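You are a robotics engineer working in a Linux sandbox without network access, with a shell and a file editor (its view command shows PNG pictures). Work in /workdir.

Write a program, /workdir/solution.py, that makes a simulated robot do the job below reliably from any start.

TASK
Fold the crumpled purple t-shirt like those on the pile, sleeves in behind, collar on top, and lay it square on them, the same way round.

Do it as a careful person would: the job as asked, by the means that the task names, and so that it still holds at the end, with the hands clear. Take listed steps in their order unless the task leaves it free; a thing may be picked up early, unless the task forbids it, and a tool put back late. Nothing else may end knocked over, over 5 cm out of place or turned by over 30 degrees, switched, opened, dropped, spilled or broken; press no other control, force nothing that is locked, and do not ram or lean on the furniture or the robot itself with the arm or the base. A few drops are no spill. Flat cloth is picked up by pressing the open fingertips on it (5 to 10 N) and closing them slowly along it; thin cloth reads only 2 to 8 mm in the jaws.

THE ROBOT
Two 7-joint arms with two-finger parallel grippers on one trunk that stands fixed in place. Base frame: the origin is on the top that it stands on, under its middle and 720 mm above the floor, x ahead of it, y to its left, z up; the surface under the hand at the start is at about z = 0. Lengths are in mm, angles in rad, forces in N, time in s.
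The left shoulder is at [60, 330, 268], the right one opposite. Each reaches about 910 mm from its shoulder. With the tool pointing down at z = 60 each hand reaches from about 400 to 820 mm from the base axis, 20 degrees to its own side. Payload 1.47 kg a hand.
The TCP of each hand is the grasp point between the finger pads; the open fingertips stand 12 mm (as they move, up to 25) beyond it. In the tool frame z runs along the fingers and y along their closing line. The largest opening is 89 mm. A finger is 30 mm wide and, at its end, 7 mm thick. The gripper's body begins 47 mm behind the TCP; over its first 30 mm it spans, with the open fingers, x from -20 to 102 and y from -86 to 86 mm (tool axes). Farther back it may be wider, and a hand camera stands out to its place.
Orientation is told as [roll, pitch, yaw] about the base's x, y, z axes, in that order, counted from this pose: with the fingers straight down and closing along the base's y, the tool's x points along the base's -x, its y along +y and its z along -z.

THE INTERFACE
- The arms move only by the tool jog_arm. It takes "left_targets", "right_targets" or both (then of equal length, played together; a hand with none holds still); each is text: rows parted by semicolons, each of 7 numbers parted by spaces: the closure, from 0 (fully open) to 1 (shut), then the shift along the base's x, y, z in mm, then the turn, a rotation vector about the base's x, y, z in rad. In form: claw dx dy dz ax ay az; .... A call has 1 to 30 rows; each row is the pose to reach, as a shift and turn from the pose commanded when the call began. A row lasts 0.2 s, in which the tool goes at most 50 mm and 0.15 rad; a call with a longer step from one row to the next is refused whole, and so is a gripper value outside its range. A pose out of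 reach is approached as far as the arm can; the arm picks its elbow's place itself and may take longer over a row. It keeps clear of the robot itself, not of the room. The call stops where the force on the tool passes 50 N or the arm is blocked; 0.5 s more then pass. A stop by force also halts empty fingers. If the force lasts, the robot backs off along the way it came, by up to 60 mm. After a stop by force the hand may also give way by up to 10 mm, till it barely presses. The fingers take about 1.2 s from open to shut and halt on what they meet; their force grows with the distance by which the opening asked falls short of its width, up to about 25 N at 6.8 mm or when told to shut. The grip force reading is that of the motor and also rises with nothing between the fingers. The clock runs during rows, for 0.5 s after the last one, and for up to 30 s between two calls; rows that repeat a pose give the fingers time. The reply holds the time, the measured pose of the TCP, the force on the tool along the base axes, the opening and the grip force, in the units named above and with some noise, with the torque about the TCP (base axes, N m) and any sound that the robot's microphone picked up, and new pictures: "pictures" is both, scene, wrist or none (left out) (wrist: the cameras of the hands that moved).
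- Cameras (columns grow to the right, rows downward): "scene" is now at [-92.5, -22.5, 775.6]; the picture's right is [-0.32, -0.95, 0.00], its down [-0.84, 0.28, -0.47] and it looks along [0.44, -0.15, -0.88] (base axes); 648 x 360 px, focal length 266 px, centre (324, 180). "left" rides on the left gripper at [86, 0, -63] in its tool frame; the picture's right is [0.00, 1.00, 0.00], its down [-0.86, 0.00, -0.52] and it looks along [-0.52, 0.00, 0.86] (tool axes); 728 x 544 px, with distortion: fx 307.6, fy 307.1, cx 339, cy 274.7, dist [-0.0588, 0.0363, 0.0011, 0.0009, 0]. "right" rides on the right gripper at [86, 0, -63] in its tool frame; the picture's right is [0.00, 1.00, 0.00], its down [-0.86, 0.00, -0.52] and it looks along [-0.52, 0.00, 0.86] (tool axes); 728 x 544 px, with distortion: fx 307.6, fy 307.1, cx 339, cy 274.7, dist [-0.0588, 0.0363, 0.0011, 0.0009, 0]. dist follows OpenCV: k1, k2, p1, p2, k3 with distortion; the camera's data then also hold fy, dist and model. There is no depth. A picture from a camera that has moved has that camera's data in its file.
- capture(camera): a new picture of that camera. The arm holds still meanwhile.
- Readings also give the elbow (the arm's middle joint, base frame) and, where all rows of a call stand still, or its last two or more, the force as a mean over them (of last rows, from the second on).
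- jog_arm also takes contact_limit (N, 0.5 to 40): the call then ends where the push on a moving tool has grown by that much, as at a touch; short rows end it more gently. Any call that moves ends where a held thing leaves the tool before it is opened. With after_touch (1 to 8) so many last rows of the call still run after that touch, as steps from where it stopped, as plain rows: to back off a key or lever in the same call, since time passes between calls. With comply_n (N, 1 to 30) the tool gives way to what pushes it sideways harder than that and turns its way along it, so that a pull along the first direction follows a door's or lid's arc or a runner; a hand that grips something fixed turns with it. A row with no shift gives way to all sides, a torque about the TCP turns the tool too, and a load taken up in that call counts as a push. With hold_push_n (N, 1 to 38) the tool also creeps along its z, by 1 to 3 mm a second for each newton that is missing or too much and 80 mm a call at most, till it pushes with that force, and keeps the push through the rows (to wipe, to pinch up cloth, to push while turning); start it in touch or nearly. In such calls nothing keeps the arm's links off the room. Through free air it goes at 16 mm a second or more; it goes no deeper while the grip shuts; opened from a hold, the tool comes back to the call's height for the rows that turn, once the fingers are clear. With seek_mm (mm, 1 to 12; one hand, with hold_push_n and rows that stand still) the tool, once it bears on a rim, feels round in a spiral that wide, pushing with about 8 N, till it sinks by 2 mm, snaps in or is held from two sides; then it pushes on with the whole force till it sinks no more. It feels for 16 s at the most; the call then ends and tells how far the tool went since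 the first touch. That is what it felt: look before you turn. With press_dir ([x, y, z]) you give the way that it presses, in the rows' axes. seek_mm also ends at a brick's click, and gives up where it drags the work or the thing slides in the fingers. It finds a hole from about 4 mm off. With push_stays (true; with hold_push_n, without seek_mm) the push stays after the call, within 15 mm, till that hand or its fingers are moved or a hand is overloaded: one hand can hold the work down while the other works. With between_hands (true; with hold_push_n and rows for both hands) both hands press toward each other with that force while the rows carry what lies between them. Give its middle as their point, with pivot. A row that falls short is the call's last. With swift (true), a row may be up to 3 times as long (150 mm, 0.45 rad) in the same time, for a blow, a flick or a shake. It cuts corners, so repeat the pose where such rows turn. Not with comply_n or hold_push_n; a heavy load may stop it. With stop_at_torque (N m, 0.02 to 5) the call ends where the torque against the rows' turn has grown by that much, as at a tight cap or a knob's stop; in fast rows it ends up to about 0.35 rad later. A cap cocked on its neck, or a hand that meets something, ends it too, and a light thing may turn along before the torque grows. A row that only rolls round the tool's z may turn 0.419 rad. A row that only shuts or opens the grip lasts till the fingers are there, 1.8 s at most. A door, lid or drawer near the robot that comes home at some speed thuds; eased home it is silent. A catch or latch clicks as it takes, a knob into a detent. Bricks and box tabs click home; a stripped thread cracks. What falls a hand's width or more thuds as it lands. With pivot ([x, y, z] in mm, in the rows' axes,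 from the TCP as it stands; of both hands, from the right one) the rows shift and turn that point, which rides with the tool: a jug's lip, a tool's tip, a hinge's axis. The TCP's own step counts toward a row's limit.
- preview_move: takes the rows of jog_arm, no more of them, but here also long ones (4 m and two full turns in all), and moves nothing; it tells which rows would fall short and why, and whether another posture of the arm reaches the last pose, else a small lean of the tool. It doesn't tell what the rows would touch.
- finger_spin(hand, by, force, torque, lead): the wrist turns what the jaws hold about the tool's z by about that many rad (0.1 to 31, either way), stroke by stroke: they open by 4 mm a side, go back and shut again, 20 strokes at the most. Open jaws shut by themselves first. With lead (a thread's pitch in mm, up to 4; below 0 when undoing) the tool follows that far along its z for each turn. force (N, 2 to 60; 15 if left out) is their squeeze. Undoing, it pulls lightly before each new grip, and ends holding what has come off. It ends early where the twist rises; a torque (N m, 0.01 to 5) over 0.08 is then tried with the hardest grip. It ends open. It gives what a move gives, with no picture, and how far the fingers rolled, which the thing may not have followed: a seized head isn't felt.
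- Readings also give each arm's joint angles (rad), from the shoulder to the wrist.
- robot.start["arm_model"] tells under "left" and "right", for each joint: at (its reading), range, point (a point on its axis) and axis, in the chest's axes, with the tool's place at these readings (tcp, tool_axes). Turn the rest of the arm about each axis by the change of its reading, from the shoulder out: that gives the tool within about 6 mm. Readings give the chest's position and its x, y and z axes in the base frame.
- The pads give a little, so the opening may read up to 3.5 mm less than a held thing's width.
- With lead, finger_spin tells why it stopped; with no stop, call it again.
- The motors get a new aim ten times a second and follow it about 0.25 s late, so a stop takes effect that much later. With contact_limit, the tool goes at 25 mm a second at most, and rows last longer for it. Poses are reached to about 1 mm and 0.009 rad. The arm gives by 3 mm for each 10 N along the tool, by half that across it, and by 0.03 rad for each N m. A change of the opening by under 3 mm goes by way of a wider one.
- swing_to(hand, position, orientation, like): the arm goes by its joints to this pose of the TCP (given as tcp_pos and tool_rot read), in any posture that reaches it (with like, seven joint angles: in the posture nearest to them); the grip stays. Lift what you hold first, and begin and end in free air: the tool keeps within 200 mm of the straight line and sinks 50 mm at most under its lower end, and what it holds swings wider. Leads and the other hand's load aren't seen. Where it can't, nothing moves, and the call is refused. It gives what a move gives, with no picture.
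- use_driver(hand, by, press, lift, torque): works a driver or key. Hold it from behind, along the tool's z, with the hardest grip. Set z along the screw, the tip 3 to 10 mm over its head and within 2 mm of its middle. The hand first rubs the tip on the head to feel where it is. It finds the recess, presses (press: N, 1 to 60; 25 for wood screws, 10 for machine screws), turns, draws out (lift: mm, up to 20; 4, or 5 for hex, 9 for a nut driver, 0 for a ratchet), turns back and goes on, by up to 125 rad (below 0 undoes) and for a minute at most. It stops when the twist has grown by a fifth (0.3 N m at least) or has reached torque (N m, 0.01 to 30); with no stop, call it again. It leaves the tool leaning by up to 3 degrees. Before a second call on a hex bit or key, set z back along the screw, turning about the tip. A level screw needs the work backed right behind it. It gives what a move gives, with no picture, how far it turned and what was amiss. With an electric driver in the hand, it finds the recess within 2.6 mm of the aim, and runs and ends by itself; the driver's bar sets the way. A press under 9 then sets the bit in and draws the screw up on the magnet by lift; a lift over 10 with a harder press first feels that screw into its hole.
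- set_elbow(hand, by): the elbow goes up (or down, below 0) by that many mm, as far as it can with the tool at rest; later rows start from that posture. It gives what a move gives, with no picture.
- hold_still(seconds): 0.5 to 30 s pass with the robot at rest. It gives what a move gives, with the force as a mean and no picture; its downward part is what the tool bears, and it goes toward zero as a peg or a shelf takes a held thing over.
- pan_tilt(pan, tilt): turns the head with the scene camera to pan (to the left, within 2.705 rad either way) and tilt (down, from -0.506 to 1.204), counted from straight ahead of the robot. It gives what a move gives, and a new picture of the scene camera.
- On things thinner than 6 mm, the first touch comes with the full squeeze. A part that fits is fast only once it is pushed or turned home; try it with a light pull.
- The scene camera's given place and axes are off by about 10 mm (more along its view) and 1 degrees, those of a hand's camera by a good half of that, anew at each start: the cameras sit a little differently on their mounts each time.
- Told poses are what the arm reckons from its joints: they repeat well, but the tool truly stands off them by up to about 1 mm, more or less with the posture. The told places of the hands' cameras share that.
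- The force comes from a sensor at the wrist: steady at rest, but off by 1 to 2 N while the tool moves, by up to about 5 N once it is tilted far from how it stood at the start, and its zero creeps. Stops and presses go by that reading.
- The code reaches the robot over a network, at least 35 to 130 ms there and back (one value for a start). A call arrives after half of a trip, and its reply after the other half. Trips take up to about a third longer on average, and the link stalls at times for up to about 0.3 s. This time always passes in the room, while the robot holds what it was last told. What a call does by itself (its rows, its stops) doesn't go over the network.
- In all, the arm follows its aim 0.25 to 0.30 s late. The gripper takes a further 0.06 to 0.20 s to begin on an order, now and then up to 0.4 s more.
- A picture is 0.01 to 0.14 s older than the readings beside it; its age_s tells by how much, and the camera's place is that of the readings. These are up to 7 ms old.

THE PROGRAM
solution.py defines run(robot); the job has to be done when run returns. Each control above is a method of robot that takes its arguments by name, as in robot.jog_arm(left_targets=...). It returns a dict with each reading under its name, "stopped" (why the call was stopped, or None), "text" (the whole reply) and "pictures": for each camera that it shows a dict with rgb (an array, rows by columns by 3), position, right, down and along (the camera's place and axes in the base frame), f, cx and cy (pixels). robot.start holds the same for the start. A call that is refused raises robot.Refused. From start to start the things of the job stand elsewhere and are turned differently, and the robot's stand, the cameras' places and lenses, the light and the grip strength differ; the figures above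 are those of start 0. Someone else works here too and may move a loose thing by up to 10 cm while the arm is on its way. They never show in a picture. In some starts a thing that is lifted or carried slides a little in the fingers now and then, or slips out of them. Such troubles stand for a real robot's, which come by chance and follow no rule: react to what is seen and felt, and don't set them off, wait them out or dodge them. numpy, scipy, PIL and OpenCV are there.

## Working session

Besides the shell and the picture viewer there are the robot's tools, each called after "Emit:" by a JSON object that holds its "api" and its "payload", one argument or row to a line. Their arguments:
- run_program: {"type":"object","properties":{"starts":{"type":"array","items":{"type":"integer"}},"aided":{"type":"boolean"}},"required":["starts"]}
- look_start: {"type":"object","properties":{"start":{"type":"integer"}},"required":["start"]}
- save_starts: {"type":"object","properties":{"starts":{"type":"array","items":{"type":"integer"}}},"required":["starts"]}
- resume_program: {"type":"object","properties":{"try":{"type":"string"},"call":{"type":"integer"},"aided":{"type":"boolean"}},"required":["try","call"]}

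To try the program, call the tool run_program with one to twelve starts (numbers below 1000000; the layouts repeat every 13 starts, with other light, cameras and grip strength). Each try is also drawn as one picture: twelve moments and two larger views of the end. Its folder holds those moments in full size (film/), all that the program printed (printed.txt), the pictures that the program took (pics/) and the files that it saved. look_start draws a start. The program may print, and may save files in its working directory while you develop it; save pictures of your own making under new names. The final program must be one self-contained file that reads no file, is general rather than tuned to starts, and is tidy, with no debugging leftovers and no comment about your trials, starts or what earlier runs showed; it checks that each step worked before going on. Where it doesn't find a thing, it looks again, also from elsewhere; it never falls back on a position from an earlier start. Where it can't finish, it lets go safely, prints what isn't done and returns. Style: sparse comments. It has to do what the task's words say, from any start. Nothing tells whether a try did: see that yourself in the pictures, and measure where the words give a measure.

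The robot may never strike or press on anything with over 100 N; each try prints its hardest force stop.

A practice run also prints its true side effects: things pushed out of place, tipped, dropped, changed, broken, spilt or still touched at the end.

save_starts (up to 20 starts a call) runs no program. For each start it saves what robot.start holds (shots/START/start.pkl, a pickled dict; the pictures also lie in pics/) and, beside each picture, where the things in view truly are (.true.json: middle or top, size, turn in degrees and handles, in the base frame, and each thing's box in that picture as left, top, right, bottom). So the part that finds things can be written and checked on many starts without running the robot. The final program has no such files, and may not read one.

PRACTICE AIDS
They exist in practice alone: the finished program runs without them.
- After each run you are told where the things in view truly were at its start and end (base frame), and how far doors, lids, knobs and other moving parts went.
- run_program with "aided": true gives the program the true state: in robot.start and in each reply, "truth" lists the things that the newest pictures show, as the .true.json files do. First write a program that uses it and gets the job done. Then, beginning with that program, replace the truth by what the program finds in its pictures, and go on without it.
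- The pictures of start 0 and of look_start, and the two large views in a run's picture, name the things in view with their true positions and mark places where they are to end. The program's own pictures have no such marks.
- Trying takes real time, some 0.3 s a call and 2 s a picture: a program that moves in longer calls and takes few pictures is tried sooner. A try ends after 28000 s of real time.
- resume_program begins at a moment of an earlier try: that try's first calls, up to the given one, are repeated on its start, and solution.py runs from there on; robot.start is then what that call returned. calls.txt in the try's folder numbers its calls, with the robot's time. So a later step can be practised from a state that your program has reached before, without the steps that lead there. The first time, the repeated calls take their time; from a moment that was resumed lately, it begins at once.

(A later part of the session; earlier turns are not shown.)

```bash
cd /workdir; cat src/d_job.py
```

```text
ROUNDS, CLAW, THINNEST, HOVER, HARDEST = 16, 0.5, 1.2, 170, 2.8
STIFF = 12  # So far, in mm, four layers of cloth go on along leaning fingers before they hang.


def raised(state, mm):
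    return state + [0, 0, mm, 0, 0, 0]


def fingers(state):
    return np.array([Arm(h, state[h]).axes[:, 2] for h in BOTH])


class Job:
    def __init__(self, robot):
        self.body = Body(robot)
        self.errors = np.zeros((2, 6))
        self.green, self.covered = np.zeros((2, NX, NY), bool)
        self.pile = self.home = self.expected = None
        self.pushes, self.laid_by, self.shunned = [], [], []
        self.on_pile = self.missed = False
        self.setbacks, self.trails_due = 0, 1
        self.last_step = None
        self.rng = np.random.default_rng(0)

    # Looking

    def picture(self, hand):
        pic = self.body.call('capture', camera=HANDS[hand])['pictures'][HANDS[hand]]
        return remounted(pic, self.errors[hand])

    def look(self, points, z, height, avoid=None, hands=BOTH):
        """A picture of these points from above, and the bearing of its camera."""
        hand, state = viewpoint(points, z, height, avoid, hands)
        self.body.travel(state)
        return self.picture(hand), state[hand, 3]

    def map_table(self, pics):
        for pic in pics:
            view = View([pic], 0)
            self.green |= morph(view.kind == GREEN, cv2.MORPH_OPEN, 6)
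            self.covered |= view.cloth
        top = pieces(morph(self.green | self.covered, cv2.MORPH_CLOSE, 25), 1e5)
        if not top:
            raise Failed('the table was not seen')
        self.table = hull_mask(GRID[top[0] & self.green])
        robot = np.any([norm(GRID - at) < r for at, r in zip((*SHOULDERS[:, :2], 0), (64, 64, 52))], 0)
        self.things = robot | (~top[0] & (depth_in(self.table) > 45))

    def scan(self):
        """Where the head camera sees purple cloth, the largest piece first."""
        self.body.travel(ASIDE)
        pics = [self.body.call('pan_tilt', pan=pan, tilt=1.0)['pictures']['scene'] for pan in (-0.6, 0.6)]
        self.map_table(pics)
        cloth = np.any([View([pic], 25).cloth for pic in pics], 0)
        return [GRID[part] for part in pieces(cloth & self.table, 4000)]

    def survey(self):
        """Calibrates the hand cameras, and finds the table, the pile and the shirt."""
        shots = [(h, self.body.robot.start['pictures'][HANDS[h]]) for h in BOTH]
        parts = self.scan()
        self.body.grip(BOTH, [CLAW])
        shots += [(h, self.picture(h)) for h in BOTH]
        middle = np.mean([part.mean(0) for part in parts[:2]] or [(400, 0)], 0)
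        for h in BOTH:
            toward, avoid = middle - SHOULDERS[h, :2], None
            target = SHOULDERS[h, :2] + unit(toward) * np.clip(norm(toward), 380, 540)
            for height in (500, 400):
                try:
                    pic, avoid = self.look(target + np.outer([1, -1], unit(toward) * 250), 0, height, avoid, (h,))
                    shots.append((h, pic))
                except Failed as trouble:
                    print(trouble)
        self.errors = mount_errors(shots)
        pics = [remounted(pic, self.errors[h]) for h, pic in shots]
        self.map_table(pics)
        pile, quality = max((find_pile(View([pic], 35)) for pic in pics), key=lambda fit: fit[1])
        if not any(map(self.locate_pile, ([box(pile, PILE_HALF)] if quality > 0.5 else []) + parts)):
            raise Failed('the pile was not found')
        self.expected = self.off_pile(parts)

    def off_pile(self, parts):
        rests = [part[(np.abs(self.pile.local(part)) > PILE_HALF + 45).any(1)] for part in parts]
        return max(rests, key=len) if any(len(rest) > 500 for rest in rests) else None

    def locate_pile(self, points=None):
        """Looks for the pile about these points, or where it last stood."""
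        points, avoid = box(self.pile, PILE_HALF) if points is None else points, None
        for _ in range(3):
            pic, avoid = self.look(points, PILE_TOP, 330, avoid)
            pose, quality = find_pile(View([pic], 35))
            if quality > 0.5 and norm(pose.at - points.mean(0)) < 50:
                self.pile = pose
                return True
            if quality > 0.4:
                points, avoid = box(pose, PILE_HALF), None
        return False

    def find_shirt(self):
        """A view that shows the whole shirt and no other cloth, or None."""
        free = self.table & ~morph(self.things, cv2.MORPH_DILATE, 12)
        for spot in ((420, 0), (420, 0), (300, 420), (300, -420)):
            if self.expected is None:
                self.expected = self.off_pile(self.scan())
            pics, points = [], spot + np.array([[200, 200], [-200, -200]]) if self.expected is None else self.expected
            for height in (np.clip(0.9 * np.ptp(points, axis=0).max(), 340, 520), 420, 420):
                pics.append(self.look(points, 0, height)[0])
                if View(pics[-1:], 35).lacks(self.pile):
                    self.locate_pile()
                view = View(pics, 6).single_out(self.pile, free)
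                if not view.cuts:
                    break
                points = GRID[view.cuts[0]]
            self.expected = GRID[view.cloth] if view.cloth.any() else None
            if self.expected is not None:
                return view
        return None

    # Handling

    def pinch(self, hands, state, view, claw=CLAW, least=THINNEST):
        self.shunned += [state[h, :2] for h in hands]
        above = raised(state, HOVER)
        if len(hands) == 2:
            above[:, :2] += np.outer(SIDES, unit(state[LEFT, :2] - state[RIGHT, :2])) * 35
        self.body.travel(above)
        bare = View([self.picture(hands[0])], view.z).kind == GREEN
        if (bare & (depth_in(view.cloth) > 16)).sum() * RES ** 2 > 2500:
            raise Failed('the shirt has moved')
        self.body.glide(hands, [raised(state, 85), raised(state, 35), raised(state, 5)], claw, step=45)
        self.body.grip(hands, [*np.linspace(claw, 1, 4)[1:], 1], hold_push_n=6)
        if np.any(np.array([self.body.read(h, 'finger_gap') for h in hands]) < least):
            raise Failed('a pinch caught too little cloth')

    def release(self, hands):
        self.body.grip(hands, [0.65])
        state = self.body.state()
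        above = raised(state, 60)
        above[:, 2] = np.maximum(above[:, 2], HOVER)
        self.body.glide(hands, [raised(state, 50), above], step=45)

    def room(self, things=False):
        return Room(self.table, self.things | things, self.pile, self.shunned)

    def plan_trail(self, hand, end, z, middle, cameras):
        room, bends = self.room(), (0, -110, 110)

        def lying(place, bend):
            ends = np.array([bent(place, 0, l, bend) for l in (0, -430, -520)])
            return (room.cost(ends, bent(place, *TRAIL, bend)) + room.brink(ends) + np.abs(bend) / 300
                    + (awkward(ends[0], ends[1]) + awkward(ends[0], ends[2])) / 2)

        def ground(place):
            return norm(place.at - end) / 3000 + room.drop_risk(middle, place(0, -570))

        def strain(place, camera, penalty, bend):
            keys = trail_keys(hand, end, z, middle, place, camera, bend)
            return lying(place, bend) + penalty + effort((hand,), keys, room.relief)

        choices = np.array([(*camera, bend) for camera in cameras for bend in bends])
        cost, place, (camera, _, bend) = search(self.rng, ground, strain, choices,
                                                lambda place: np.min([lying(place, b) for b in bends], 0))
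        return cost, hand, trail_keys(hand, end, z, middle, place, camera, bend), bent(place, *TRAIL, bend)[:, 0]

    def trail(self, view, ends=None, z=0):
        """Lets the shirt hang out from one hand; what hung lowest before is likely a sleeve or a corner of the hem."""
        points, plans = GRID[view.cloth], []
        middle = points.mean(0).astype(float)
        ends = np.array(ends or loose_ends(view.cloth, self.room().firm))
        ranks = np.arange(len(ends), dtype=float)
        if len(self.laid_by):
            hung = norm(ends[:, None] - np.linspace(self.laid_by[0], self.laid_by[-1], 9)).min(1)
            ranks = 0.3 * ranks + 9 * (hung < 60) - hung / 60
        ranks += self.rng.uniform(0, min(self.setbacks / 3, 2), len(ends))
        order = np.argsort(ranks)[:4]
        for rank, end in zip(ranks[order] - ranks.min(), ends[order]):
            turns = np.arange(8) * np.pi / 4
            cameras = np.stack([bearing(end - middle) + turns, 0.4 * np.abs(np.cos(turns))], 1)
            for h in BOTH:
                if norm(end - SHOULDERS[h, :2]) < 830:
                    cost, *plan = self.plan_trail(h, end, z, middle, cameras)
                    plans.append((cost + 0.5 * rank, *plan))
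            if plans and min(plan[0] for plan in plans) < 1.5 + 0.5 * rank:
                break
        if not plans:
            raise Failed('the shirt is out of reach')
        _, hand, keys, footprint = min(plans, key=lambda plan: plan[0])
        self.pinch((hand,), keys[0], view)
        self.expected, self.laid_by = footprint, keys[-1][hand:hand + 1, :2]
        self.body.glide((hand,), keys[1:4], step=40, rest=3)
        self.on_pile = False
        self.body.shake((hand,), perp(unit(keys[3][hand, :2] - SHOULDERS[hand, :2])), 55, -55)
        self.body.glide((hand,), keys[4:])
        self.release((hand,))
        self.trails_due -= 1
        return True

    def pull(self):
        along = unit(self.body.read(LEFT, 'tcp_pos') - self.body.read(RIGHT, 'tcp_pos'))
        return (self.body.read(RIGHT, 'wrist_force') - self.body.read(LEFT, 'wrist_force')) @ along / 2

    def plan_spread(self, ends, middle, span, widest, keep_face):
        room = self.room()
        across, along = patch((-230, -135, 0), (185, 228, widest / 2))
        cases = [[(215 * k, -138), (12 * k, -298)] for k in (1, -1)] + [mirrored((150, -305))]

        def ground(place):
            return (norm(place(0, -200) - middle) / 3000 + room.brink(place(column([-145, 145]), -320))
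                    + room.drop_risk(middle, place(0, -365)) + room.drop_risk(place(-200, -365), place(200, -365)))

        def lying(place, short):
            return (room.cost(place(*SPREAD), place(across, np.minimum(along, -short))) + short / 200
                    + room.brink(place(column([-110, 110]), -40 - short)) + 2 * room.brink(place(column([-60, 60]), -short)))

        def rough(place):
            return (np.min([lying(place, k) + awkward(place(widest / 2, -k), place(-widest / 2, -k)) for k in (0, 60)], 0)
                    + np.mean([awkward(place(*a), place(*b)) for a, b in cases], 0))

        def keys(width, place, short, *grip):
            return lay_keys(ends, middle, width, 350, room.relief, place, *grip, short=short)

        def strain(place, short, *grip):
            efforts = [effort(BOTH, keys(width, place, short, *grip), room.relief) for width in {span, widest}]
            return (lying(place, short) + 1.5 * np.max(efforts, 0) + 2.5 * keep_face * turned_over(place, grip[0])
                    + np.mean([pinch_effort(place, spots, room) for spots in cases], 0))

        _, place, choice = search(self.rng, ground, strain, SPREAD_GRIPS, rough)
        return place, lambda width: keys(width, place, *choice)

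    def spread(self, view):
        """Lifts the shirt by two far ends, if possible by its sleeves, draws it taut and lays it down."""
        middle, room, pairs = GRID[view.cloth].mean(0).astype(float), self.room(), []
        chests = view.keycaps()[:1]
        for ends in itertools.permutations(loose_ends(view.cloth, room.firm), 2):
            spots = [chest.local(np.array(ends)) for chest in chests]
            sleeves = any((np.abs(spot - [[250, 15], [-250, 15]]) < [110, 80]).all() for spot in spots)
            span = 0.97 * norm(ends[0] - ends[1])
            far = span > (490 if self.trails_due > 0 else 425 + 20 * self.trails_due) and ends[0][1] > ends[1][1]
            if (sleeves and span > 385 or far) and not all(any(norm(end - held) < 60 for held in self.laid_by) for end in ends):
                pairs.append((30 * awkward(*ends) - span - 250 * sleeves, ends, span, sleeves))
        for _, ends, span, sleeves in sorted(pairs, key=lambda pair: pair[0])[:2]:
            widest = max(span, min(span + 130, 545))
            place, keys_for = self.plan_spread(ends, middle, span, widest, sleeves)
            keys = keys_for(span)
            if effort(BOTH, keys, room.relief) < HARDEST:
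                break
        else:
            return False
        self.pinch(BOTH, keys[0], view)
        self.expected = place(*patch((-350, 0), (150, 280)))[:, 0]
        self.body.glide(BOTH, keys[1:4], step=38, rest=4)
        slack = self.pull()
        while span < widest - 5 and self.pull() < slack + 1.1:
            span = min(span + 20, widest)
            keys = keys_for(span)
            self.body.glide(BOTH, keys[3:4], rest=2)
        self.body.shake(BOTH, place.l, 110, 0)
        self.body.glide(BOTH, keys[4:])
        self.release(BOTH)
        self.setbacks += 1
        self.laid_by, self.trails_due = keys[-1][:, :2], 1
        return True

    def lay(self, view, keys, footprint):
        self.pinch(BOTH, keys[0], view)
        self.expected, self.laid_by = footprint[:, 0], []
        self.body.glide(BOTH, keys[1:4], step=36, rest=4)
        self.body.glide(BOTH, keys[4:], step=30)
        self.release(BOTH)
        return True

    def plan_flat(self, shirt, spots, face_up):
        """Lifts the shirt by two spots (s, l) at its shoulders or its hem; face_up is a likelihood."""
        room, s, l = self.room(), norm(spots[0] - spots[1]) / 2, spots[:, 1].mean()
        by_hem = l < WAIST
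        ends = shirt(*spots.T)[::-1 if by_hem else 1]
        length, other_end = (-l, SHOULDER_PINCHES[0]) if by_hem else (LENGTH + l, HEM_PINCHES[0])
        middle = shirt(0, WAIST)

        def laid(place):
            return (place.reversed() if by_hem else place).shifted(0, -l)

        def lying(place, heap):
            across, along = FLAT
            along = np.minimum(along, -heap) if by_hem else np.maximum(along, heap - LENGTH)
            word = sample(room.off_pile, laid(place)(0, LETTERS))
            return (room.cost(laid(place)(*FLANKS), laid(place)(across, along)) + excess(word, 40, -40) + heap / 300
                    + room.drop_risk(middle, place(0, heap - length)))

        def rough(place):
            return (np.minimum(lying(place, 0), lying(place, 90)) + awkward(place(s, 0), place(-s, 0))
                    + awkward(*(laid(place)(*p) for p in mirrored(WAIST_PINCH))))

        def keys(place, heap, *grip):
            return lay_keys(ends, middle, 2 * s, length, room.relief, place, *grip, heap=heap)

        def strain(place, heap, *grip):
            down = np.where(turned_over(place, grip[0]), face_up, 1 - face_up)
            fold, again = (pinch_effort(laid(place), mirrored(p), room) for p in (WAIST_PINCH, other_end))
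            return (lying(place, heap) + 1.5 * effort(BOTH, keys(place, heap, *grip), room.relief)
                    + (1 - down) * fold + down * (3.5 + again + heap / 40))

        cost, place, choice = search(self.rng, lambda p: norm(laid(p)(0, WAIST) - middle) / 3000, strain, FLAT_GRIPS,
                                     rough)
        return cost, keys(place, *choice), laid(place)(*FLAT)

    def flatten(self, view):
        """Lays the shirt out flat, face up if it can, once its shoulders or its hem lie open."""
        options, plans, room = [], [], self.room()
        shoulders, hem = find_shoulders(view), find_hem(view)
        if shoulders and self.last_step != self.fold_half:
            key = sample(view.kind == YELLOW, shoulders(*patch((KEYCAP - 25, KEYCAP + 35), (30, 30)))).mean()
            # Where a side is folded over, its shoulder is free only near the neck.
            folded = uncovered(view, shoulders(column([110, 130]) * SIDES, -260)) > 0
            options.append((shoulders, [SHOULDER_PINCHES[int(skip):] for skip in folded], float(key > 0.1)))
        if hem:
            word = sample(view.white, hem(*patch((LETTERS - 15, LETTERS + 15), (45, 45)))).mean()
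            hidden = len(self.laid_by) and not (view.yellow & view.cloth).any()
            options.append((hem, [HEM_PINCHES] * 2, 1 if word > 0.25 else 0.5 if hidden else 0))
        for shirt, choices, face_up in options:
            usable = [[(k * s, l) for s, l in spots if room.bare(shirt(k * s, l))] for k, spots in zip(SIDES, choices)]
            if all(usable):
                plans.append(self.plan_flat(shirt, np.array([spots[0] for spots in usable]), face_up))
        for _, keys, footprint in sorted(plans, key=lambda plan: plan[0]):
            if effort(BOTH, keys, room.relief) < HARDEST:
                return self.lay(view, keys, footprint)
        return False

    def dock(self):
        """Where the pile will stand once it is within reach, and what it sweeps on its way there."""
        pushes, stop, swept = plan_pushes(self.pile, self.table, self.things, out_of_reach), self.pile, False
        for axis, distance in pushes:
            start, stop = stop, stop.shifted(*np.eye(2)[axis] * distance)
            swept = swept | hull_mask(np.vstack([box(start, PILE_HALF + 10), box(stop, PILE_HALF + 10)]))
        return stop, swept

    def fold_half(self, view):
        """Lifts the shirt by both sides of its waist, and lays it down with its lower half behind the chest."""
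        found = find_face(view)
        if found is None:
            return False
        shirt, edges = found
        pile, swept = self.dock()
        room, target = self.room(swept), pile.shifted(0, PILE_HALF[1])
        ends, middle = shirt(edges + [21, -21], WAIST), shirt(0, WAIST)
        choices = np.array([(*a, *b) for a in GRIPS[:3, 1:] for b in SIDE_GRIPS[np.argsort(stacking_effort(pile))[:4]]])

        def laid(place):
            return place.reversed().shifted(0, -WAIST)

        def ground(place):
            return (room.cost(laid(place)(*HALVED), laid(place)(*SLEEVES)) + norm(place.at - middle) / 3000
                    + room.drop_risk(middle, place(0, WAIST)))

        def keys(place, *cameras):
            way = np.where(turned_over(place, 1), -1, 1)
            return lay_keys(ends, middle, norm(ends[0] - ends[1]), -WAIST, room.relief, place, way, *cameras)

        def strain(place, *choice):
            return (1.5 * effort(BOTH, keys(place, *choice[:2]), room.relief)
                    + effort(BOTH, side_keys(laid(place), WAIST, SIDE_TOP, target, *choice[2:])))

        _, place, choice = search(self.rng, ground, strain, choices, lambda p: awkward(p(150, -60), p(-150, -60)))
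        if effort(BOTH, keys(place, *choice[:2]), room.relief) > HARDEST or not room.bare(ends):
            return False
        return self.lay(view, keys(place, *choice[:2]), laid(place)(*patch((-250, 0), (260, 260))))

    def push(self, axis, distance):
        hand = min(BOTH, key=lambda h: push_cost(h, self.pile, axis, distance))
        start, stop = push_keys(hand, self.pile, axis, distance)
        self.body.travel(raised(start, HOVER))
        self.body.grip((hand,), [0])
        self.body.glide((hand,), [raised(start, 60), start], step=45)
        self.body.glide((hand,), [stop], step=16)
        back = stop + 20 * join(heading(stop[:, 3]), [0, 0, 0, 0])
        self.body.glide((hand,), [back, raised(back, HOVER)], step=45)
        self.pile = self.pile.shifted(*np.eye(2)[axis] * distance)
        if self.on_pile:
            self.pile = find_packet(self.view_packet(), self.pile)[1]
        else:
            self.locate_pile()

    def move_pile(self, view, trouble):
        pushes = plan_pushes(self.pile, self.table, self.things | view.cloth, trouble)
        for axis, distance in pushes:
            self.home = self.home or self.pile
            self.pushes.append(axis)
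            self.push(axis, distance)
        return bool(pushes)

    def make_room(self, view):
        return not self.pushes and self.move_pile(view, lambda pile: in_the_way(pile) + out_of_reach(pile) / 99)

    def fold_sides(self, view):
        """Carries the halved shirt to the pile, and folds its sides under as it lays it there."""
        found = find_half(view)
        if found is None:
            return False
        self.locate_pile()
        self.move_pile(view, out_of_reach)
        shirt, fold, top = found
        target = self.pile.shifted(0, 5 - (fold + top) / 2)
        s, l = shirt.local(GRID[view.cloth]).T
        edges = np.array([l[np.abs(s - side * SIDE_PINCH) < 4].max() for side in SIDE_GRIPS[:, 0]])
        # The upper pinch has to reach the hem as well, which ends the lower the longer the fold is.
        tops = np.minimum(edges - 38, SIDE_TOP + 1.5 * min(fold + 247, 0)) - 18 * self.missed
        costs = effort(BOTH, side_keys(shirt, fold, tops, target, *SIDE_GRIPS.T), self.room().relief)
        print('side', tops[costs.argmin()], costs)
        if costs.min() > HARDEST + 1:
            return False
        side, way, *cameras = SIDE_GRIPS[costs.argmin()]
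        keys = side_keys(shirt, fold, tops[costs.argmin()], target, side, way, *cameras)
        least, self.missed = THINNEST if self.missed else (5.2, 3.5)[::int(way)], True
        self.pinch(BOTH, keys[0], view, 0.4, least)
        self.expected, self.missed = None, False
        keys = [key + STIFF * join(fingers(keys[0]) - fingers(key), [0, 0, 0]) for key in keys]
        self.body.glide(BOTH, keys[1:4], step=34, rest=3)
        self.on_pile = True
        self.body.glide(BOTH, keys[4:], step=28)
        self.release(BOTH)
        return True

    def view_packet(self):
        """The top of the pile, each end seen from straight above, so that raised corners don't distort it."""
        pics = [self.look(box(self.pile.shifted(0, l), PILE_HALF + 15), PILE_TOP, 380)[0] for l in (-110, 110)]
        return View(pics, PILE_TOP + 14, mosaic=True)

    def inspect(self, limit=1):
        """Whether the shirt lies neatly on the pile; if not, it is taken off again."""
        view = self.view_packet()
        view.cloth, pose = find_packet(view, self.pile)
        if view.lacks(self.pile):
            self.pile = pose
        if untidiness(view, self.pile) <= limit:
            return True
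        print('the shirt does not lie neatly on the pile')
        self.laid_by, self.trails_due = [], 2
        self.trail(view, [self.pile(s, l) for l in (-75, -20) for s in (65, -65)], PILE_TOP + 8)
        return False

    def pat(self):
        """Presses down the two corners of the fold."""
        for side in (1, -1):
            spot, cameras = self.pile(side * 78, -88), np.arange(12) * np.pi / 6
            hand, state = min(((h, one(h, spot, PILE_TOP + 30, c)) for h in BOTH for c in cameras),
                              key=lambda choice: effort(choice[:1], choice[1:]))
            self.body.travel(raised(state, 120))
            self.body.glide((hand,), [raised(state, 45), state], 0.7, step=25)
            self.body.grip((hand,), [0.7] * 8, hold_push_n=5)
            self.body.glide((hand,), [raised(state, 120)], step=45)

    def return_pile(self):
        for axis in self.pushes[::-1] * 2:
            distance = self.pile.local(self.home.at)[axis]
            if abs(distance) > 22:
                self.push(axis, distance - 6 * np.sign(distance))
        if self.home and norm(self.pile.at - self.home.at) > 45:
            raise Failed('the pile is not back in its place')
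        self.pushes, self.home = [], None

    def set_down(self, hand):
        """Lowers what hangs from one hand onto a free part of the table."""
        room, cameras = self.room(), np.arange(12) * np.pi / 6
        merit = np.min([room.inside, room.clear, room.off_pile], 0).clip(max=170) - norm(GRID - HANGING) / 2
        keys = np.array([one(hand, GRID.reshape(-1, 2)[merit.argmax()], z, cameras) for z in (480, 40)])
        above, state = keys[:, effort((hand,), keys, pinch=False).argmin()]
        self.body.travel(np.where(column(np.equal(BOTH, hand)), self.body.state(), ASIDE), detour=False)
        self.body.travel(above, detour=False)
        self.body.glide((hand,), [state])
        self.expected, self.laid_by, self.trails_due, self.on_pile = None, [], 2, False
        self.release((hand,))

    def recover(self):
        """Lets go of the shirt over the table, and lifts the hands clear."""
        body, heights = self.body, self.body.state()[:, 2]
        loads = [body.read(h, 'finger_gap') * (body.claws[h] > 0.9 and heights[h] > 100) for h in BOTH]
        order = np.argsort(loads)
        for hand in order:
            try:
                if hand == order[-1] and loads[hand] > THINNEST:
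                    self.set_down(hand)
                elif body.claws[hand] > 0.9 or heights[hand] < 120:
                    self.release((hand,))
            except Failed as trouble:
                print(trouble)

    def work(self):
        """Each round takes the furthest step that the shirt's state allows and that hasn't kept failing."""
        self.survey()
        steps = ((self.make_room, 1), (self.fold_sides, 2), (self.fold_half, 2), (self.flatten, 3), (self.spread, 3),
                 (self.trail, ROUNDS))
        tries = np.zeros(len(steps))
        for _ in range(ROUNDS):
            try:
                if not self.on_pile:
                    view = self.find_shirt()
                    if view is None and self.inspect():
                        print('the shirt was not found')
                        break
                    for rank, (step, limit) in enumerate(steps if view else ()):
                        tries[rank] += 1
                        if tries[rank] <= limit and step(view):
                            tries[:rank], self.last_step, self.shunned = 0, step, []
                            break
                        tries[rank] -= 1
                if self.on_pile and self.inspect():
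                    self.return_pile()
                    self.pat()
                    if self.inspect(1.2):
                        return
            except Failed as trouble:
                print(trouble)
                self.setbacks += 1
                self.recover()
        raise Failed('the shirt is not folded')


def run(robot):
    job = Job(robot)
    for stage in (job.work, job.return_pile, lambda: job.body.travel(ASIDE)):
        try:
            stage()
        except Failed as trouble:
            print(f'Not done: {trouble}')
            job.recover()
```

```bash
cd /workdir; cat lg.sh; ls runs/032_start182; sh lg.sh 032 182 | uniq | head -80; cat runs/032_start182/printed.txt | uniq | head -40
```

```text
# lg.sh run starts...
r=$1; shift
for k in "$@"; do echo "== $k"; grep -v '^#\|truth\|taken\|^why\|mount\|^ \[\|^cpu\|None$\|^side\|^dock\|   >>' runs/${r}_start$k/log.txt | sed 's/np.float[0-9]*//g; s/search \([0-9.]*\) .*/S\1/; s/VIEW find_shirt [0-9.]* /\nV /; s/DID \([a-z_]*\) .*/\U\1/; s/\([0-9]\.[0-9][0-9]\)[0-9]*/\1/g; s/find_//' | tr '\n' '|' | sed 's/||/\n/g' | cut -c1-400; echo; done
calls.txt
film
film.png
log.txt
pics
printed.txt
solution.py
== 182
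|V 51.3 1|S0.37|S0.16|TRAIL
V 88.2 1|S1.38|SPREAD
V 133.8 1|face 0.00 [0. 0.] [0.1]|hem [ 649. -151.] -3|S6.74|S0.52|S0.12|TRAIL
V 168.8 1|S1.20|SPREAD
V 213.9 1|face 0.00 [0. 0.] [0.04]|S0.59|S0.17|TRAIL
V 256.4 1|S1.63|SPREAD
V 300.1 1|face 0.00 [0. 0.] [0.02]|S0.63|S0.12|TRAIL
V 341.3 1|face 0.00 [0. 0.] [0.18]|S1.04|a pinch caught too little cloth
V 378.2 1|face 0.00 [0. 0.] [0.16]|S1.13|a pinch caught too little cloth
V 411.4 1|face 0.00 [0. 0.] [0.12]|S0.25|S0.44|TRAIL|inspect [ -99.93 -126.48] [ 95.83 115.44] [[0.31, 0.18, 0.25], [0.36, 0.3, 0.08], [0.21, 0.18, 0.32], [0.56, 0.03, 0.13]] [(0.50)]|the shirt was not found|Not done: the shirt is not folded|
```

```bash
cd /workdir; cat src/z_dbg.py; cat pinches.py; cat ends.py
```

```text
import os as _os, re as _re, time as _time, traceback as _tb
_LOG = open('log.txt', 'w')
np.set_printoptions(precision=2, suppress=True, linewidth=200)
def print(*a, **k):
    _LOG.write(' '.join(str(x) for x in a) + '\n'); _LOG.flush()
class _Spy:
    def __init__(s, r): s.r, s.start, s.Refused, s.n, s.truth = r, r.start, r.Refused, 0, r.start.get('truth')
    def __getattr__(s, name):
        def f(**k):
            t = _time.time()
            try: l = getattr(s.r, name)(**k)
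            except s.Refused as e:
                print('   !! refused', name, e, {a: np.round(b, 2).tolist() for a, b in k.items() if isinstance(b, list)}); raise
            s.n += 1
            if 'left_tcp_pos' in l:
                print(f"#{s.n} {name} real {_time.time()-t:.0f} t={l['time']}", *[f"{h[0].upper()} {l[h+'_tcp_pos']} g{l[h+'_finger_gap']} F{l[h+'_wrist_force']} q3={l[h+'_joint angles'][2]:.2f} q7={l[h+'_joint angles'][6]:.2f}" for h in HANDS], l.get('stopped') or '')
            extra = [x for x in l['text'].split('\n') if x and not _re.match(r'(time|(left|right)_(tcp|tool|wrist|ft|finger|grip|joint|elbow|mean)|chest|head pan|stopped in|(left|right) joints allow)', x)]
            if extra: print('   >>', ' | '.join(extra)[:400])
            if l.get('truth'):
                s.truth = l['truth']
                if l.get('pictures'):
                    for t in l['truth']:
                        if t['name'] == 'purple t-shirt': print('   truth', {a: t[a] for a in ('own_corners', 'neck', 'lies_open', 'top_z', 'corners')})
                        elif t['name'].startswith('folded'): print('   truth pile', t['centre'], t['yaw'])
            return l
        return f
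_run = run
def run(robot):
    global SPY
    SPY = _Spy(robot)
    try: _run(SPY)
    except Exception: print(_tb.format_exc())
    print('cpu', _time.process_time())
def _logged(name, show):
    f = globals()[name]
    def g(*a, **k):
        r = f(*a, **k); print(name, show(r, a)); return r
    globals()[name] = g
_logged('search', lambda r, a: f'{r[0]:.2f} ground {float(a[1](Pose(r[1].at[None], np.array([r[1].angle])))[0]):.2f} {r[1].at.round()} {np.degrees(r[1].angle):.0f} {r[2]}')
_logged('mount_errors', lambda r, a: r * [57, 57, 57, 1, 1, 1])
def _why(hands, keys, relief):
    out = []
    for i, k in enumerate(keys):
        k = k.reshape(2, 6); arms = [Arm(h, k[h]) for h in BOTH]
        t = {'clash': clash(*arms)}
        for h in hands:
            a = arms[h]; t['strain%d' % h] = a.strain; t['lean%d' % h] = (k[h, 2] < 75) * excess(norm(a.extra_lean), 0.1, 0.75)
            if relief: t['relief%d' % h] = excess((a.balls[9:12, 2] - RADII[9:12] - relief(a.balls[9:12])).min(), 18, -2) + excess(k[h, 2] - relief(k[h]), -10, -35)
            if i == 0: t['tilt%d' % h] = excess(abs(a.axes[2, 1]), 0.03, 0.3)
        out += [f'{i}:{n}={float(v):.1f}' + (f'(q7 {arms[int(n[-1])].joints[6]:.1f})' if n[:2] == 'st' else '') for n, v in t.items() if v > 0.5]
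    return ' '.join(out)
_search, _effort = search, effort
def search(rng, ground, strain, choices, rough):
    global effort
    r = _search(rng, ground, strain, choices, rough)
    if r[0] > 2:
        effort = lambda hands, keys, relief=None, pinch=True: (len(keys) > 1 and print('why', _why(hands, keys, relief)), _effort(hands, keys, relief, pinch))[1]
        strain(r[1], *r[2]); effort = _effort
    return r

for _n in ('find_shoulders', 'find_hem'):
    _logged(_n, lambda r, a: r and f'{r.at.round()} {np.degrees(r.angle):.0f}')
def _method(name):
    f = getattr(Job, name)
    def g(s, *a, **k):
        t = s.body.now['time']; r = f(s, *a, **k)
        if r: print('VIEW' if name == 'find_shirt' else 'DID', name, t, s.body.now['time'], len(r.eyes) if name == 'find_shirt' else '')
        return r
    setattr(Job, name, g)
for _n in ('find_shirt', 'trail', 'spread', 'flatten', 'fold_half', 'fold_sides', 'make_room'): _method(_n)
import sys,re,glob
from tools import *
# pinches.py out run starts kinds [R res]: view before each step of these kinds with the pinch spots, and the view after it
out,run=sys.argv[1],sys.argv[2]; ims=[]; kinds=sys.argv[4].split(','); R=int(sys.argv[5]) if len(sys.argv)>5 else 330; res=float(sys.argv[6]) if len(sys.argv)>6 else 1.4
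exec(''.join(open(f'src/{n}.py').read() for n in ('a_arm','b_see')))
def rect(pic,c):
    u=np.arange(R,-R,-res); X,Y=np.meshgrid(c[0]+u,c[1]+u,indexing='ij')
    im=cv2.remap(pic['rgb'],project(pic,np.dstack([X,Y,X*0+6]).astype(np.float32)),None,cv2.INTER_CUBIC)[:,:,::-1]
    return np.clip(im*1.3,0,255).astype(np.uint8)
for k in sys.argv[3].split(','):
    r=run
    if ':' in k: r,k=k.split(':')
    d=f'runs/{r}_start{k}'; T=open(d+'/log.txt').read(); m=re.search(r'mount_errors \[\[(.*?)\]\n \[(.*?)\]\]',T)
    err=np.array([[float(x) for x in g.split()] for g in m.groups()])/[57,57,57,1,1,1]
    pics=sorted(glob.glob(d+'/pics/*.png')); nums=[int(p.split('/')[-1][:3]) for p in pics if 'scene' not in p]; caps=[x for x in nums if nums.count(x)==1]
    cs=None; pend=None; got=[]
    LL=T.split('\n')
    for il,l in enumerate(LL):
        if '>> taken' in l and not any(x.startswith(('SNAP two wag','SNAP pull')) for x in LL[il+1:il+5]): got.append(caps.pop(0))
        m=re.search(r"own_corners': (\[\[.*?\]\]).*neck': (\[.*?\])",l)
        if m: cs=np.array(eval(m.group(1))+[eval(m.group(2))])
        if 'jog_arm' in l: js.append([(np.array(eval(a)),float(g)) for a,g in re.findall(r'[LR] (\[.*?\]) g(\S+)',l)]) if 'js' in globals() else 0
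        if l.startswith('VIEW'):
            n=got[-int(l.split()[-1])]; f=[p for p in pics if int(p.split('/')[-1][:3])==n][-1]; pic=remounted(load(f),err[int('right' in f)])
            c=cs[:4,:2].mean(0) if cs is not None else np.array([330,0.]); im=rect(pic,c); js=[]
            px=lambda p,c=c:(int((c[1]+R-p[1])/res),int((c[0]+R-p[0])/res))
            if cs is not None:
                for p,t in zip(cs,'HHSSN'): cv2.putText(im,t,(px(p)[0]-4,px(p)[1]+4),0,0.45,(255,255,255),1)
            cv2.putText(im,f's{k} {n}',(3,14),0,0.5,(0,255,255),1)
            if pend is not None:
                a=im.copy()
                for p,g in pend: cv2.circle(a,px(p),5,(255,255,0),1)
                if len(sys.argv)<=7: ims.append(a)
                pend=None
        if l.startswith('DID') and l.split()[1] in kinds:
            j=[i for i,x in enumerate(js) if any(g<12 and p[2]<45 and g>0.3 for p,g in x)]
            j=[i for i in j if all(g<12 for p,g in js[i])] or j
            for p,g in js[j[0]]:
                cv2.circle(im,px(p),4,(0,0,255),-1); cv2.putText(im,str(g),px(p+[8,-8,0]),0,0.5,(0,255,255),1)
            cv2.putText(im,l.split()[1],(3,32),0,0.5,(0,255,255),1); ims.append(im); pend=js[-2]
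cv2.imwrite(out,grid(ims,int(1900*res/R/2))); print(len(ims))
import sys,re,glob,pickle,os
from tools import load
exec(''.join(open(f'src/{n}.py').read() for n in ('a_arm','b_see','c_plan')))
def views(run):
  for d in sorted(glob.glob(f'runs/{run}_start*')):
    k=int(d.split('start')[1]); T=open(d+'/log.txt').read(); m=re.search(r'mount_errors \[\[(.*?)\]\n \[(.*?)\]\]',T)
    err=np.array([[float(x) for x in g.split()] for g in m.groups()])/[57,57,57,1,1,1]
    pics=sorted(glob.glob(d+'/pics/*.png')); nums=[int(p.split('/')[-1][:3]) for p in pics if 'scene' not in p]; caps=[x for x in nums if nums.count(x)==1]
    table=hull_mask(np.load(f'v/table{0 if k%13==6 else k%13}.npy')); things=np.any([norm(GRID - at) < r for at, r in zip((*SHOULDERS[:, :2], 0), (64, 64, 52))], 0)
    got=[]; js=[]; after=None; LL=T.split('\n')
    for il,l in enumerate(LL):
        if '>> taken' in l and not any(x.startswith(('SNAP two wag','SNAP pull')) for x in LL[il+1:il+5]): got.append(caps.pop(0))
        m=re.search(r"own_corners': (\[\[.*?\]\]).*neck': (\[.*?\])",l)
        if m: cs=np.array(eval(m.group(1))+[eval(m.group(2))])
        m=re.match(r'   truth pile (\[.*\]) (.*)',l)
        if m and eval(m.group(1))[2]>20: pile=Pose(eval(m.group(1))[:2],np.radians(float(m.group(2))+90))
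        if 'jog_arm' in l: js.append(np.array([eval(a) for a in re.findall(r'[LR] (\[.*?\]) g',l)]))
        if l.startswith('DID'):
            after=l.split()[1]; held=js[-2] if len(js)>1 else np.zeros((2,3)); held=held[held[:,2]<110,:2]
        if l.startswith('VIEW'):
            ns=got[-int(l.split()[-1]):]; fs=[[p for p in pics if int(p.split('/')[-1][:3])==n][-1] for n in ns]
            if after: yield f'{run}s{k} {ns[0]}',after,held,cs,(lambda fs=fs,pile=pile:(View([remounted(load(f),err[int('right' in f)]) for f in fs],6).single_out(pile,table&~morph(things,cv2.MORPH_DILATE,12)),Room(table,things,pile,[])))
            js=[]; after=None
if __name__=='__main__':
  out=[]
  for run in sys.argv[1:]:
    for name,after,held,cs,get in views(run):
        if after in('spread','trail') and len(held):
            v,room=get(); out.append((name,after,held,cs[:,:2],np.array(loose_ends(v.cloth,room.firm)),GRID[v.cloth][::7]))
  pickle.dump(out,open('/tmp/ends.pkl','wb')); print(len(out))
```

```bash
cd /workdir; python pinches.py v/a.png 032 182 trail,spread 400 1.7 x; tail -60 runs/032_start182/log.txt | cut -c1-260
```

```text
8
   truth pile [352.0, 258.0, 10.0] 179.0
#195 swing_to real 1 t=463.2 L [341.3, 429.2, 355.0] g31.1 F[0.4, 0.4, -0.1] q3=-0.01 q7=-0.34 R [391.4, -276.9, 383.3] g30.8 F[0.5, 0.3, 0.4] q3=0.01 q7=0.17 
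#196 swing_to real 1 t=464.8 L [341.3, 429.2, 354.9] g31.1 F[0.4, 0.4, -0.1] q3=-0.01 q7=-0.34 R [340.1, -430.8, 355.1] g30.8 F[0.2, 0.4, 0.4] q3=-0.01 q7=-0.34 
#197 pan_tilt real 2 t=466.7 L [341.2, 429.4, 354.9] g31.1 F[0.4, 0.2, -0.1] q3=-0.01 q7=-0.34 R [340.0, -430.9, 355.0] g30.8 F[0.5, 0.4, 0.4] q3=-0.01 q7=-0.34 
   truth {'own_corners': [[523.0, -299.0, -718.0], [505.0, -263.0, -675.0], [702.0, -205.0, -709.0], [491.0, -243.0, -634.0]], 'neck': [571.0, -144.0, -718.0], 'lies_open': 0.19, 'top_z': -612.0, 'corners': [[439.0, -256.0, -650.0], [548.0, -342.0, -703.0], [7
   truth pile [349.0, 256.0, 31.0] -179.0
   truth pile [352.0, 258.0, 10.0] 179.0
#198 pan_tilt real 1 t=468.6 L [341.2, 429.4, 354.9] g31.1 F[0.4, 0.3, -0.1] q3=-0.01 q7=-0.34 R [340.0, -430.9, 355.0] g30.8 F[0.5, 0.6, 0.4] q3=-0.01 q7=-0.34 
   truth {'own_corners': [[523.0, -299.0, -718.0], [505.0, -263.0, -675.0], [702.0, -205.0, -709.0], [491.0, -243.0, -634.0]], 'neck': [571.0, -144.0, -718.0], 'lies_open': 0.19, 'top_z': -612.0, 'corners': [[439.0, -256.0, -650.0], [548.0, -342.0, -703.0], [7
   truth pile [349.0, 256.0, 31.0] -179.0
   truth pile [352.0, 258.0, 10.0] 179.0
#199 swing_to real 1 t=471.1 L [417.0, 267.9, 316.0] g31.1 F[0.4, 0.4, -0.1] q3=-0.01 q7=-0.44 R [340.1, -430.6, 354.9] g30.8 F[0.4, 0.4, 0.7] q3=-0.01 q7=-0.34 
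#200 swing_to real 1 t=472.5 L [385.8, 58.3, 276.8] g31.1 F[0.2, 0.4, -0.1] q3=-0.01 q7=-0.46 R [340.0, -431.0, 354.9] g30.8 F[0.8, 0.7, 0.3] q3=-0.01 q7=-0.34 
   >> taken
   truth {'own_corners': [[523.0, -299.0, -718.0], [505.0, -263.0, -675.0], [702.0, -205.0, -709.0], [491.0, -243.0, -634.0]], 'neck': [571.0, -144.0, -718.0], 'lies_open': 0.19, 'top_z': -612.0, 'corners': [[439.0, -256.0, -650.0], [548.0, -342.0, -703.0], [7
   truth pile [349.0, 256.0, 31.0] -179.0
   truth pile [352.0, 258.0, 10.0] 179.0
#202 swing_to real 1 t=475.1 L [415.9, 267.8, 315.9] g31.1 F[0.2, 0.6, -0.3] q3=-0.00 q7=-0.45 R [340.1, -430.8, 354.9] g30.8 F[0.5, 0.5, 0.6] q3=-0.01 q7=-0.34 
#203 swing_to real 1 t=476.4 L [340.1, 429.7, 354.5] g31.1 F[0.5, 0.2, -0.3] q3=-0.01 q7=-0.34 R [340.2, -430.5, 354.9] g30.8 F[0.6, 0.3, 0.3] q3=-0.01 q7=-0.34 
#204 pan_tilt real 1 t=478.3 L [340.3, 429.6, 354.5] g31.1 F[0.3, 0.3, -0.1] q3=-0.01 q7=-0.34 R [340.1, -430.7, 354.9] g30.8 F[0.5, 0.2, 0.3] q3=-0.01 q7=-0.34 
   truth {'own_corners': [[523.0, -299.0, -718.0], [505.0, -263.0, -675.0], [702.0, -205.0, -709.0], [491.0, -243.0, -634.0]], 'neck': [571.0, -144.0, -718.0], 'lies_open': 0.19, 'top_z': -612.0, 'corners': [[439.0, -256.0, -650.0], [548.0, -342.0, -703.0], [7
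   truth pile [349.0, 256.0, 31.0] -179.0
   truth pile [352.0, 258.0, 10.0] 179.0
#205 pan_tilt real 1 t=480.3 L [340.2, 429.6, 354.4] g31.1 F[0.4, 0.3, -0.2] q3=-0.01 q7=-0.34 R [340.1, -430.7, 354.9] g30.8 F[0.5, 0.2, 0.2] q3=-0.01 q7=-0.34 
   truth {'own_corners': [[523.0, -299.0, -718.0], [505.0, -263.0, -675.0], [702.0, -205.0, -709.0], [491.0, -243.0, -634.0]], 'neck': [571.0, -144.0, -718.0], 'lies_open': 0.19, 'top_z': -612.0, 'corners': [[439.0, -256.0, -650.0], [548.0, -342.0, -703.0], [7
   truth pile [349.0, 256.0, 31.0] -179.0
   truth pile [352.0, 258.0, 10.0] 179.0
#206 swing_to real 2 t=485.0 L [333.0, 362.2, 277.1] g31.1 F[0.4, 0.4, -0.3] q3=0.02 q7=2.19 R [340.1, -430.7, 354.9] g30.8 F[0.3, 0.2, 0.3] q3=-0.01 q7=-0.34 
   >> taken
   truth {'own_corners': [[523.0, -299.0, -718.0], [505.0, -263.0, -675.0], [702.0, -205.0, -709.0], [491.0, -243.0, -634.0]], 'neck': [571.0, -144.0, -718.0], 'lies_open': 0.19, 'top_z': -612.0, 'corners': [[439.0, -256.0, -650.0], [548.0, -342.0, -703.0], [7
   truth pile [349.0, 256.0, 31.0] -179.0
   truth pile [352.0, 258.0, 10.0] 179.0
#208 swing_to real 2 t=489.0 L [340.4, 429.6, 355.3] g31.1 F[0.2, 0.3, -0.2] q3=-0.01 q7=-0.34 R [340.1, -430.7, 354.9] g30.8 F[0.4, 0.4, 0.4] q3=-0.01 q7=-0.34 
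#209 pan_tilt real 1 t=490.9 L [340.4, 429.5, 355.1] g31.1 F[0.2, 0.3, -0.2] q3=-0.01 q7=-0.34 R [340.1, -430.7, 354.9] g30.8 F[0.7, 0.4, 0.6] q3=-0.01 q7=-0.34 
   truth {'own_corners': [[523.0, -299.0, -718.0], [505.0, -263.0, -675.0], [702.0, -205.0, -709.0], [491.0, -243.0, -634.0]], 'neck': [571.0, -144.0, -718.0], 'lies_open': 0.19, 'top_z': -612.0, 'corners': [[439.0, -256.0, -650.0], [548.0, -342.0, -703.0], [7
   truth pile [349.0, 256.0, 31.0] -179.0
   truth pile [352.0, 258.0, 10.0] 179.0
#210 pan_tilt real 1 t=492.9 L [340.4, 429.5, 355.1] g31.1 F[0.3, 0.4, -0.1] q3=-0.01 q7=-0.34 R [340.1, -430.7, 354.9] g30.8 F[0.3, 0.4, 0.5] q3=-0.01 q7=-0.34 
   truth {'own_corners': [[523.0, -299.0, -718.0], [505.0, -263.0, -675.0], [702.0, -205.0, -709.0], [491.0, -243.0, -634.0]], 'neck': [571.0, -144.0, -718.0], 'lies_open': 0.19, 'top_z': -612.0, 'corners': [[439.0, -256.0, -650.0], [548.0, -342.0, -703.0], [7
   truth pile [349.0, 256.0, 31.0] -179.0
   truth pile [352.0, 258.0, 10.0] 179.0
#211 swing_to real 2 t=496.6 L [340.5, 429.5, 355.2] g31.1 F[0.2, 0.3, -0.2] q3=-0.01 q7=-0.34 R [322.8, -483.6, 276.7] g30.8 F[0.5, 0.8, 0.5] q3=-0.05 q7=-2.57 
   >> taken
   truth pile [349.0, 256.0, 31.0] -179.0
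   truth pile [352.0, 258.0, 10.0] 179.0
#213 swing_to real 2 t=500.3 L [345.4, 296.4, 338.0] g31.1 F[0.3, 0.4, -0.2] q3=0.00 q7=1.91 R [322.8, -483.6, 277.3] g30.8 F[0.4, 0.3, 0.6] q3=-0.05 q7=-2.57 
#214 swing_to real 2 t=503.6 L [345.4, 296.5, 338.1] g31.1 F[0.3, 0.3, -0.4] q3=0.00 q7=1.91 R [339.8, -430.3, 355.1] g30.8 F[0.1, -0.1, 1.1] q3=-0.01 q7=-0.34 
   >> taken
   truth pile [349.0, 256.0, 31.0] -179.0
   truth pile [352.0, 258.0, 10.0] 179.0
#216 swing_to real 1 t=505.7 L [279.6, 143.4, 338.1] g31.1 F[0.4, 0.4, -0.2] q3=-0.02 q7=0.90 R [339.8, -430.3, 355.1] g30.8 F[0.4, 0.4, 0.7] q3=-0.01 q7=-0.34 
   >> taken
   truth pile [349.0, 256.0, 31.0] -179.0
   truth pile [352.0, 258.0, 10.0] 179.0
inspect [ -99.93 -126.48] [ 95.83 115.44] [[0.31, 0.18, 0.25], [0.36, 0.3, 0.08], [0.21, 0.18, 0.32], [0.56, 0.03, 0.13]] [np.float64(0.5012752652376636)]
the shirt was not found
Not done: the shirt is not folded
#218 swing_to real 1 t=507.7 L [347.6, 279.4, 346.3] g31.1 F[0.3, 0.4, -0.3] q3=0.01 q7=0.19 R [339.9, -430.2, 355.1] g30.8 F[0.3, 0.5, 0.7] q3=-0.01 q7=-0.34 
#219 swing_to real 1 t=509.1 L [339.7, 430.4, 355.1] g31.1 F[0.2, 0.4, -0.2] q3=-0.01 q7=-0.34 R [339.9, -430.1, 355.1] g30.8 F[0.5, 0.6, 0.9] q3=-0.01 q7=-0.34 
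cpu 31.928195728
```

View /workdir/runs/032_start182/film.png

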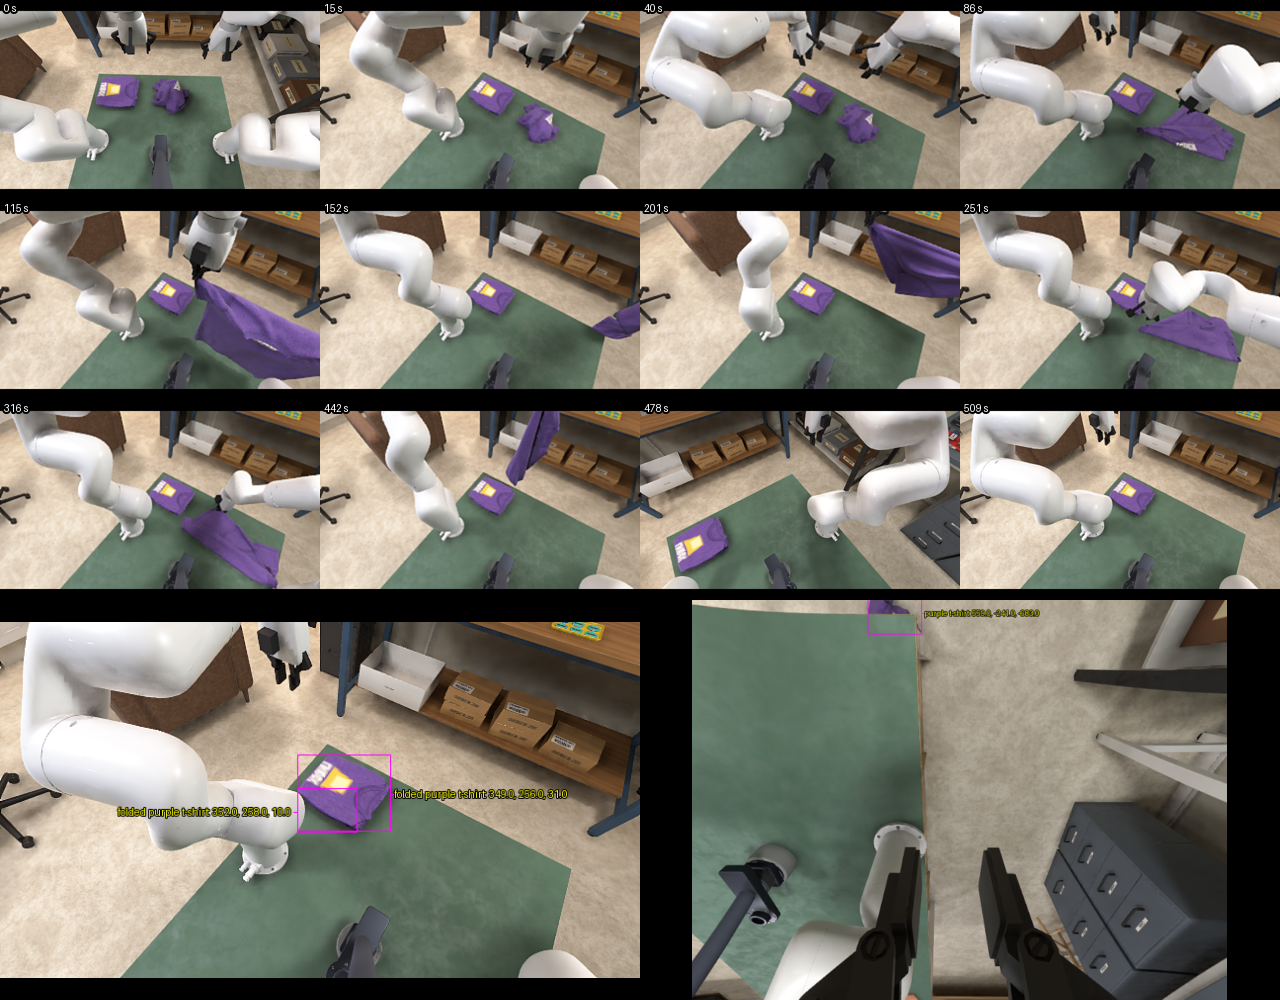

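```bash
cd /workdir; awk '/VIEW find_shirt 378/{p=1} p' runs/032_start182/log.txt | grep -v 'truth pile' | cut -c1-250 | head -60
```

```text
(no output)
```

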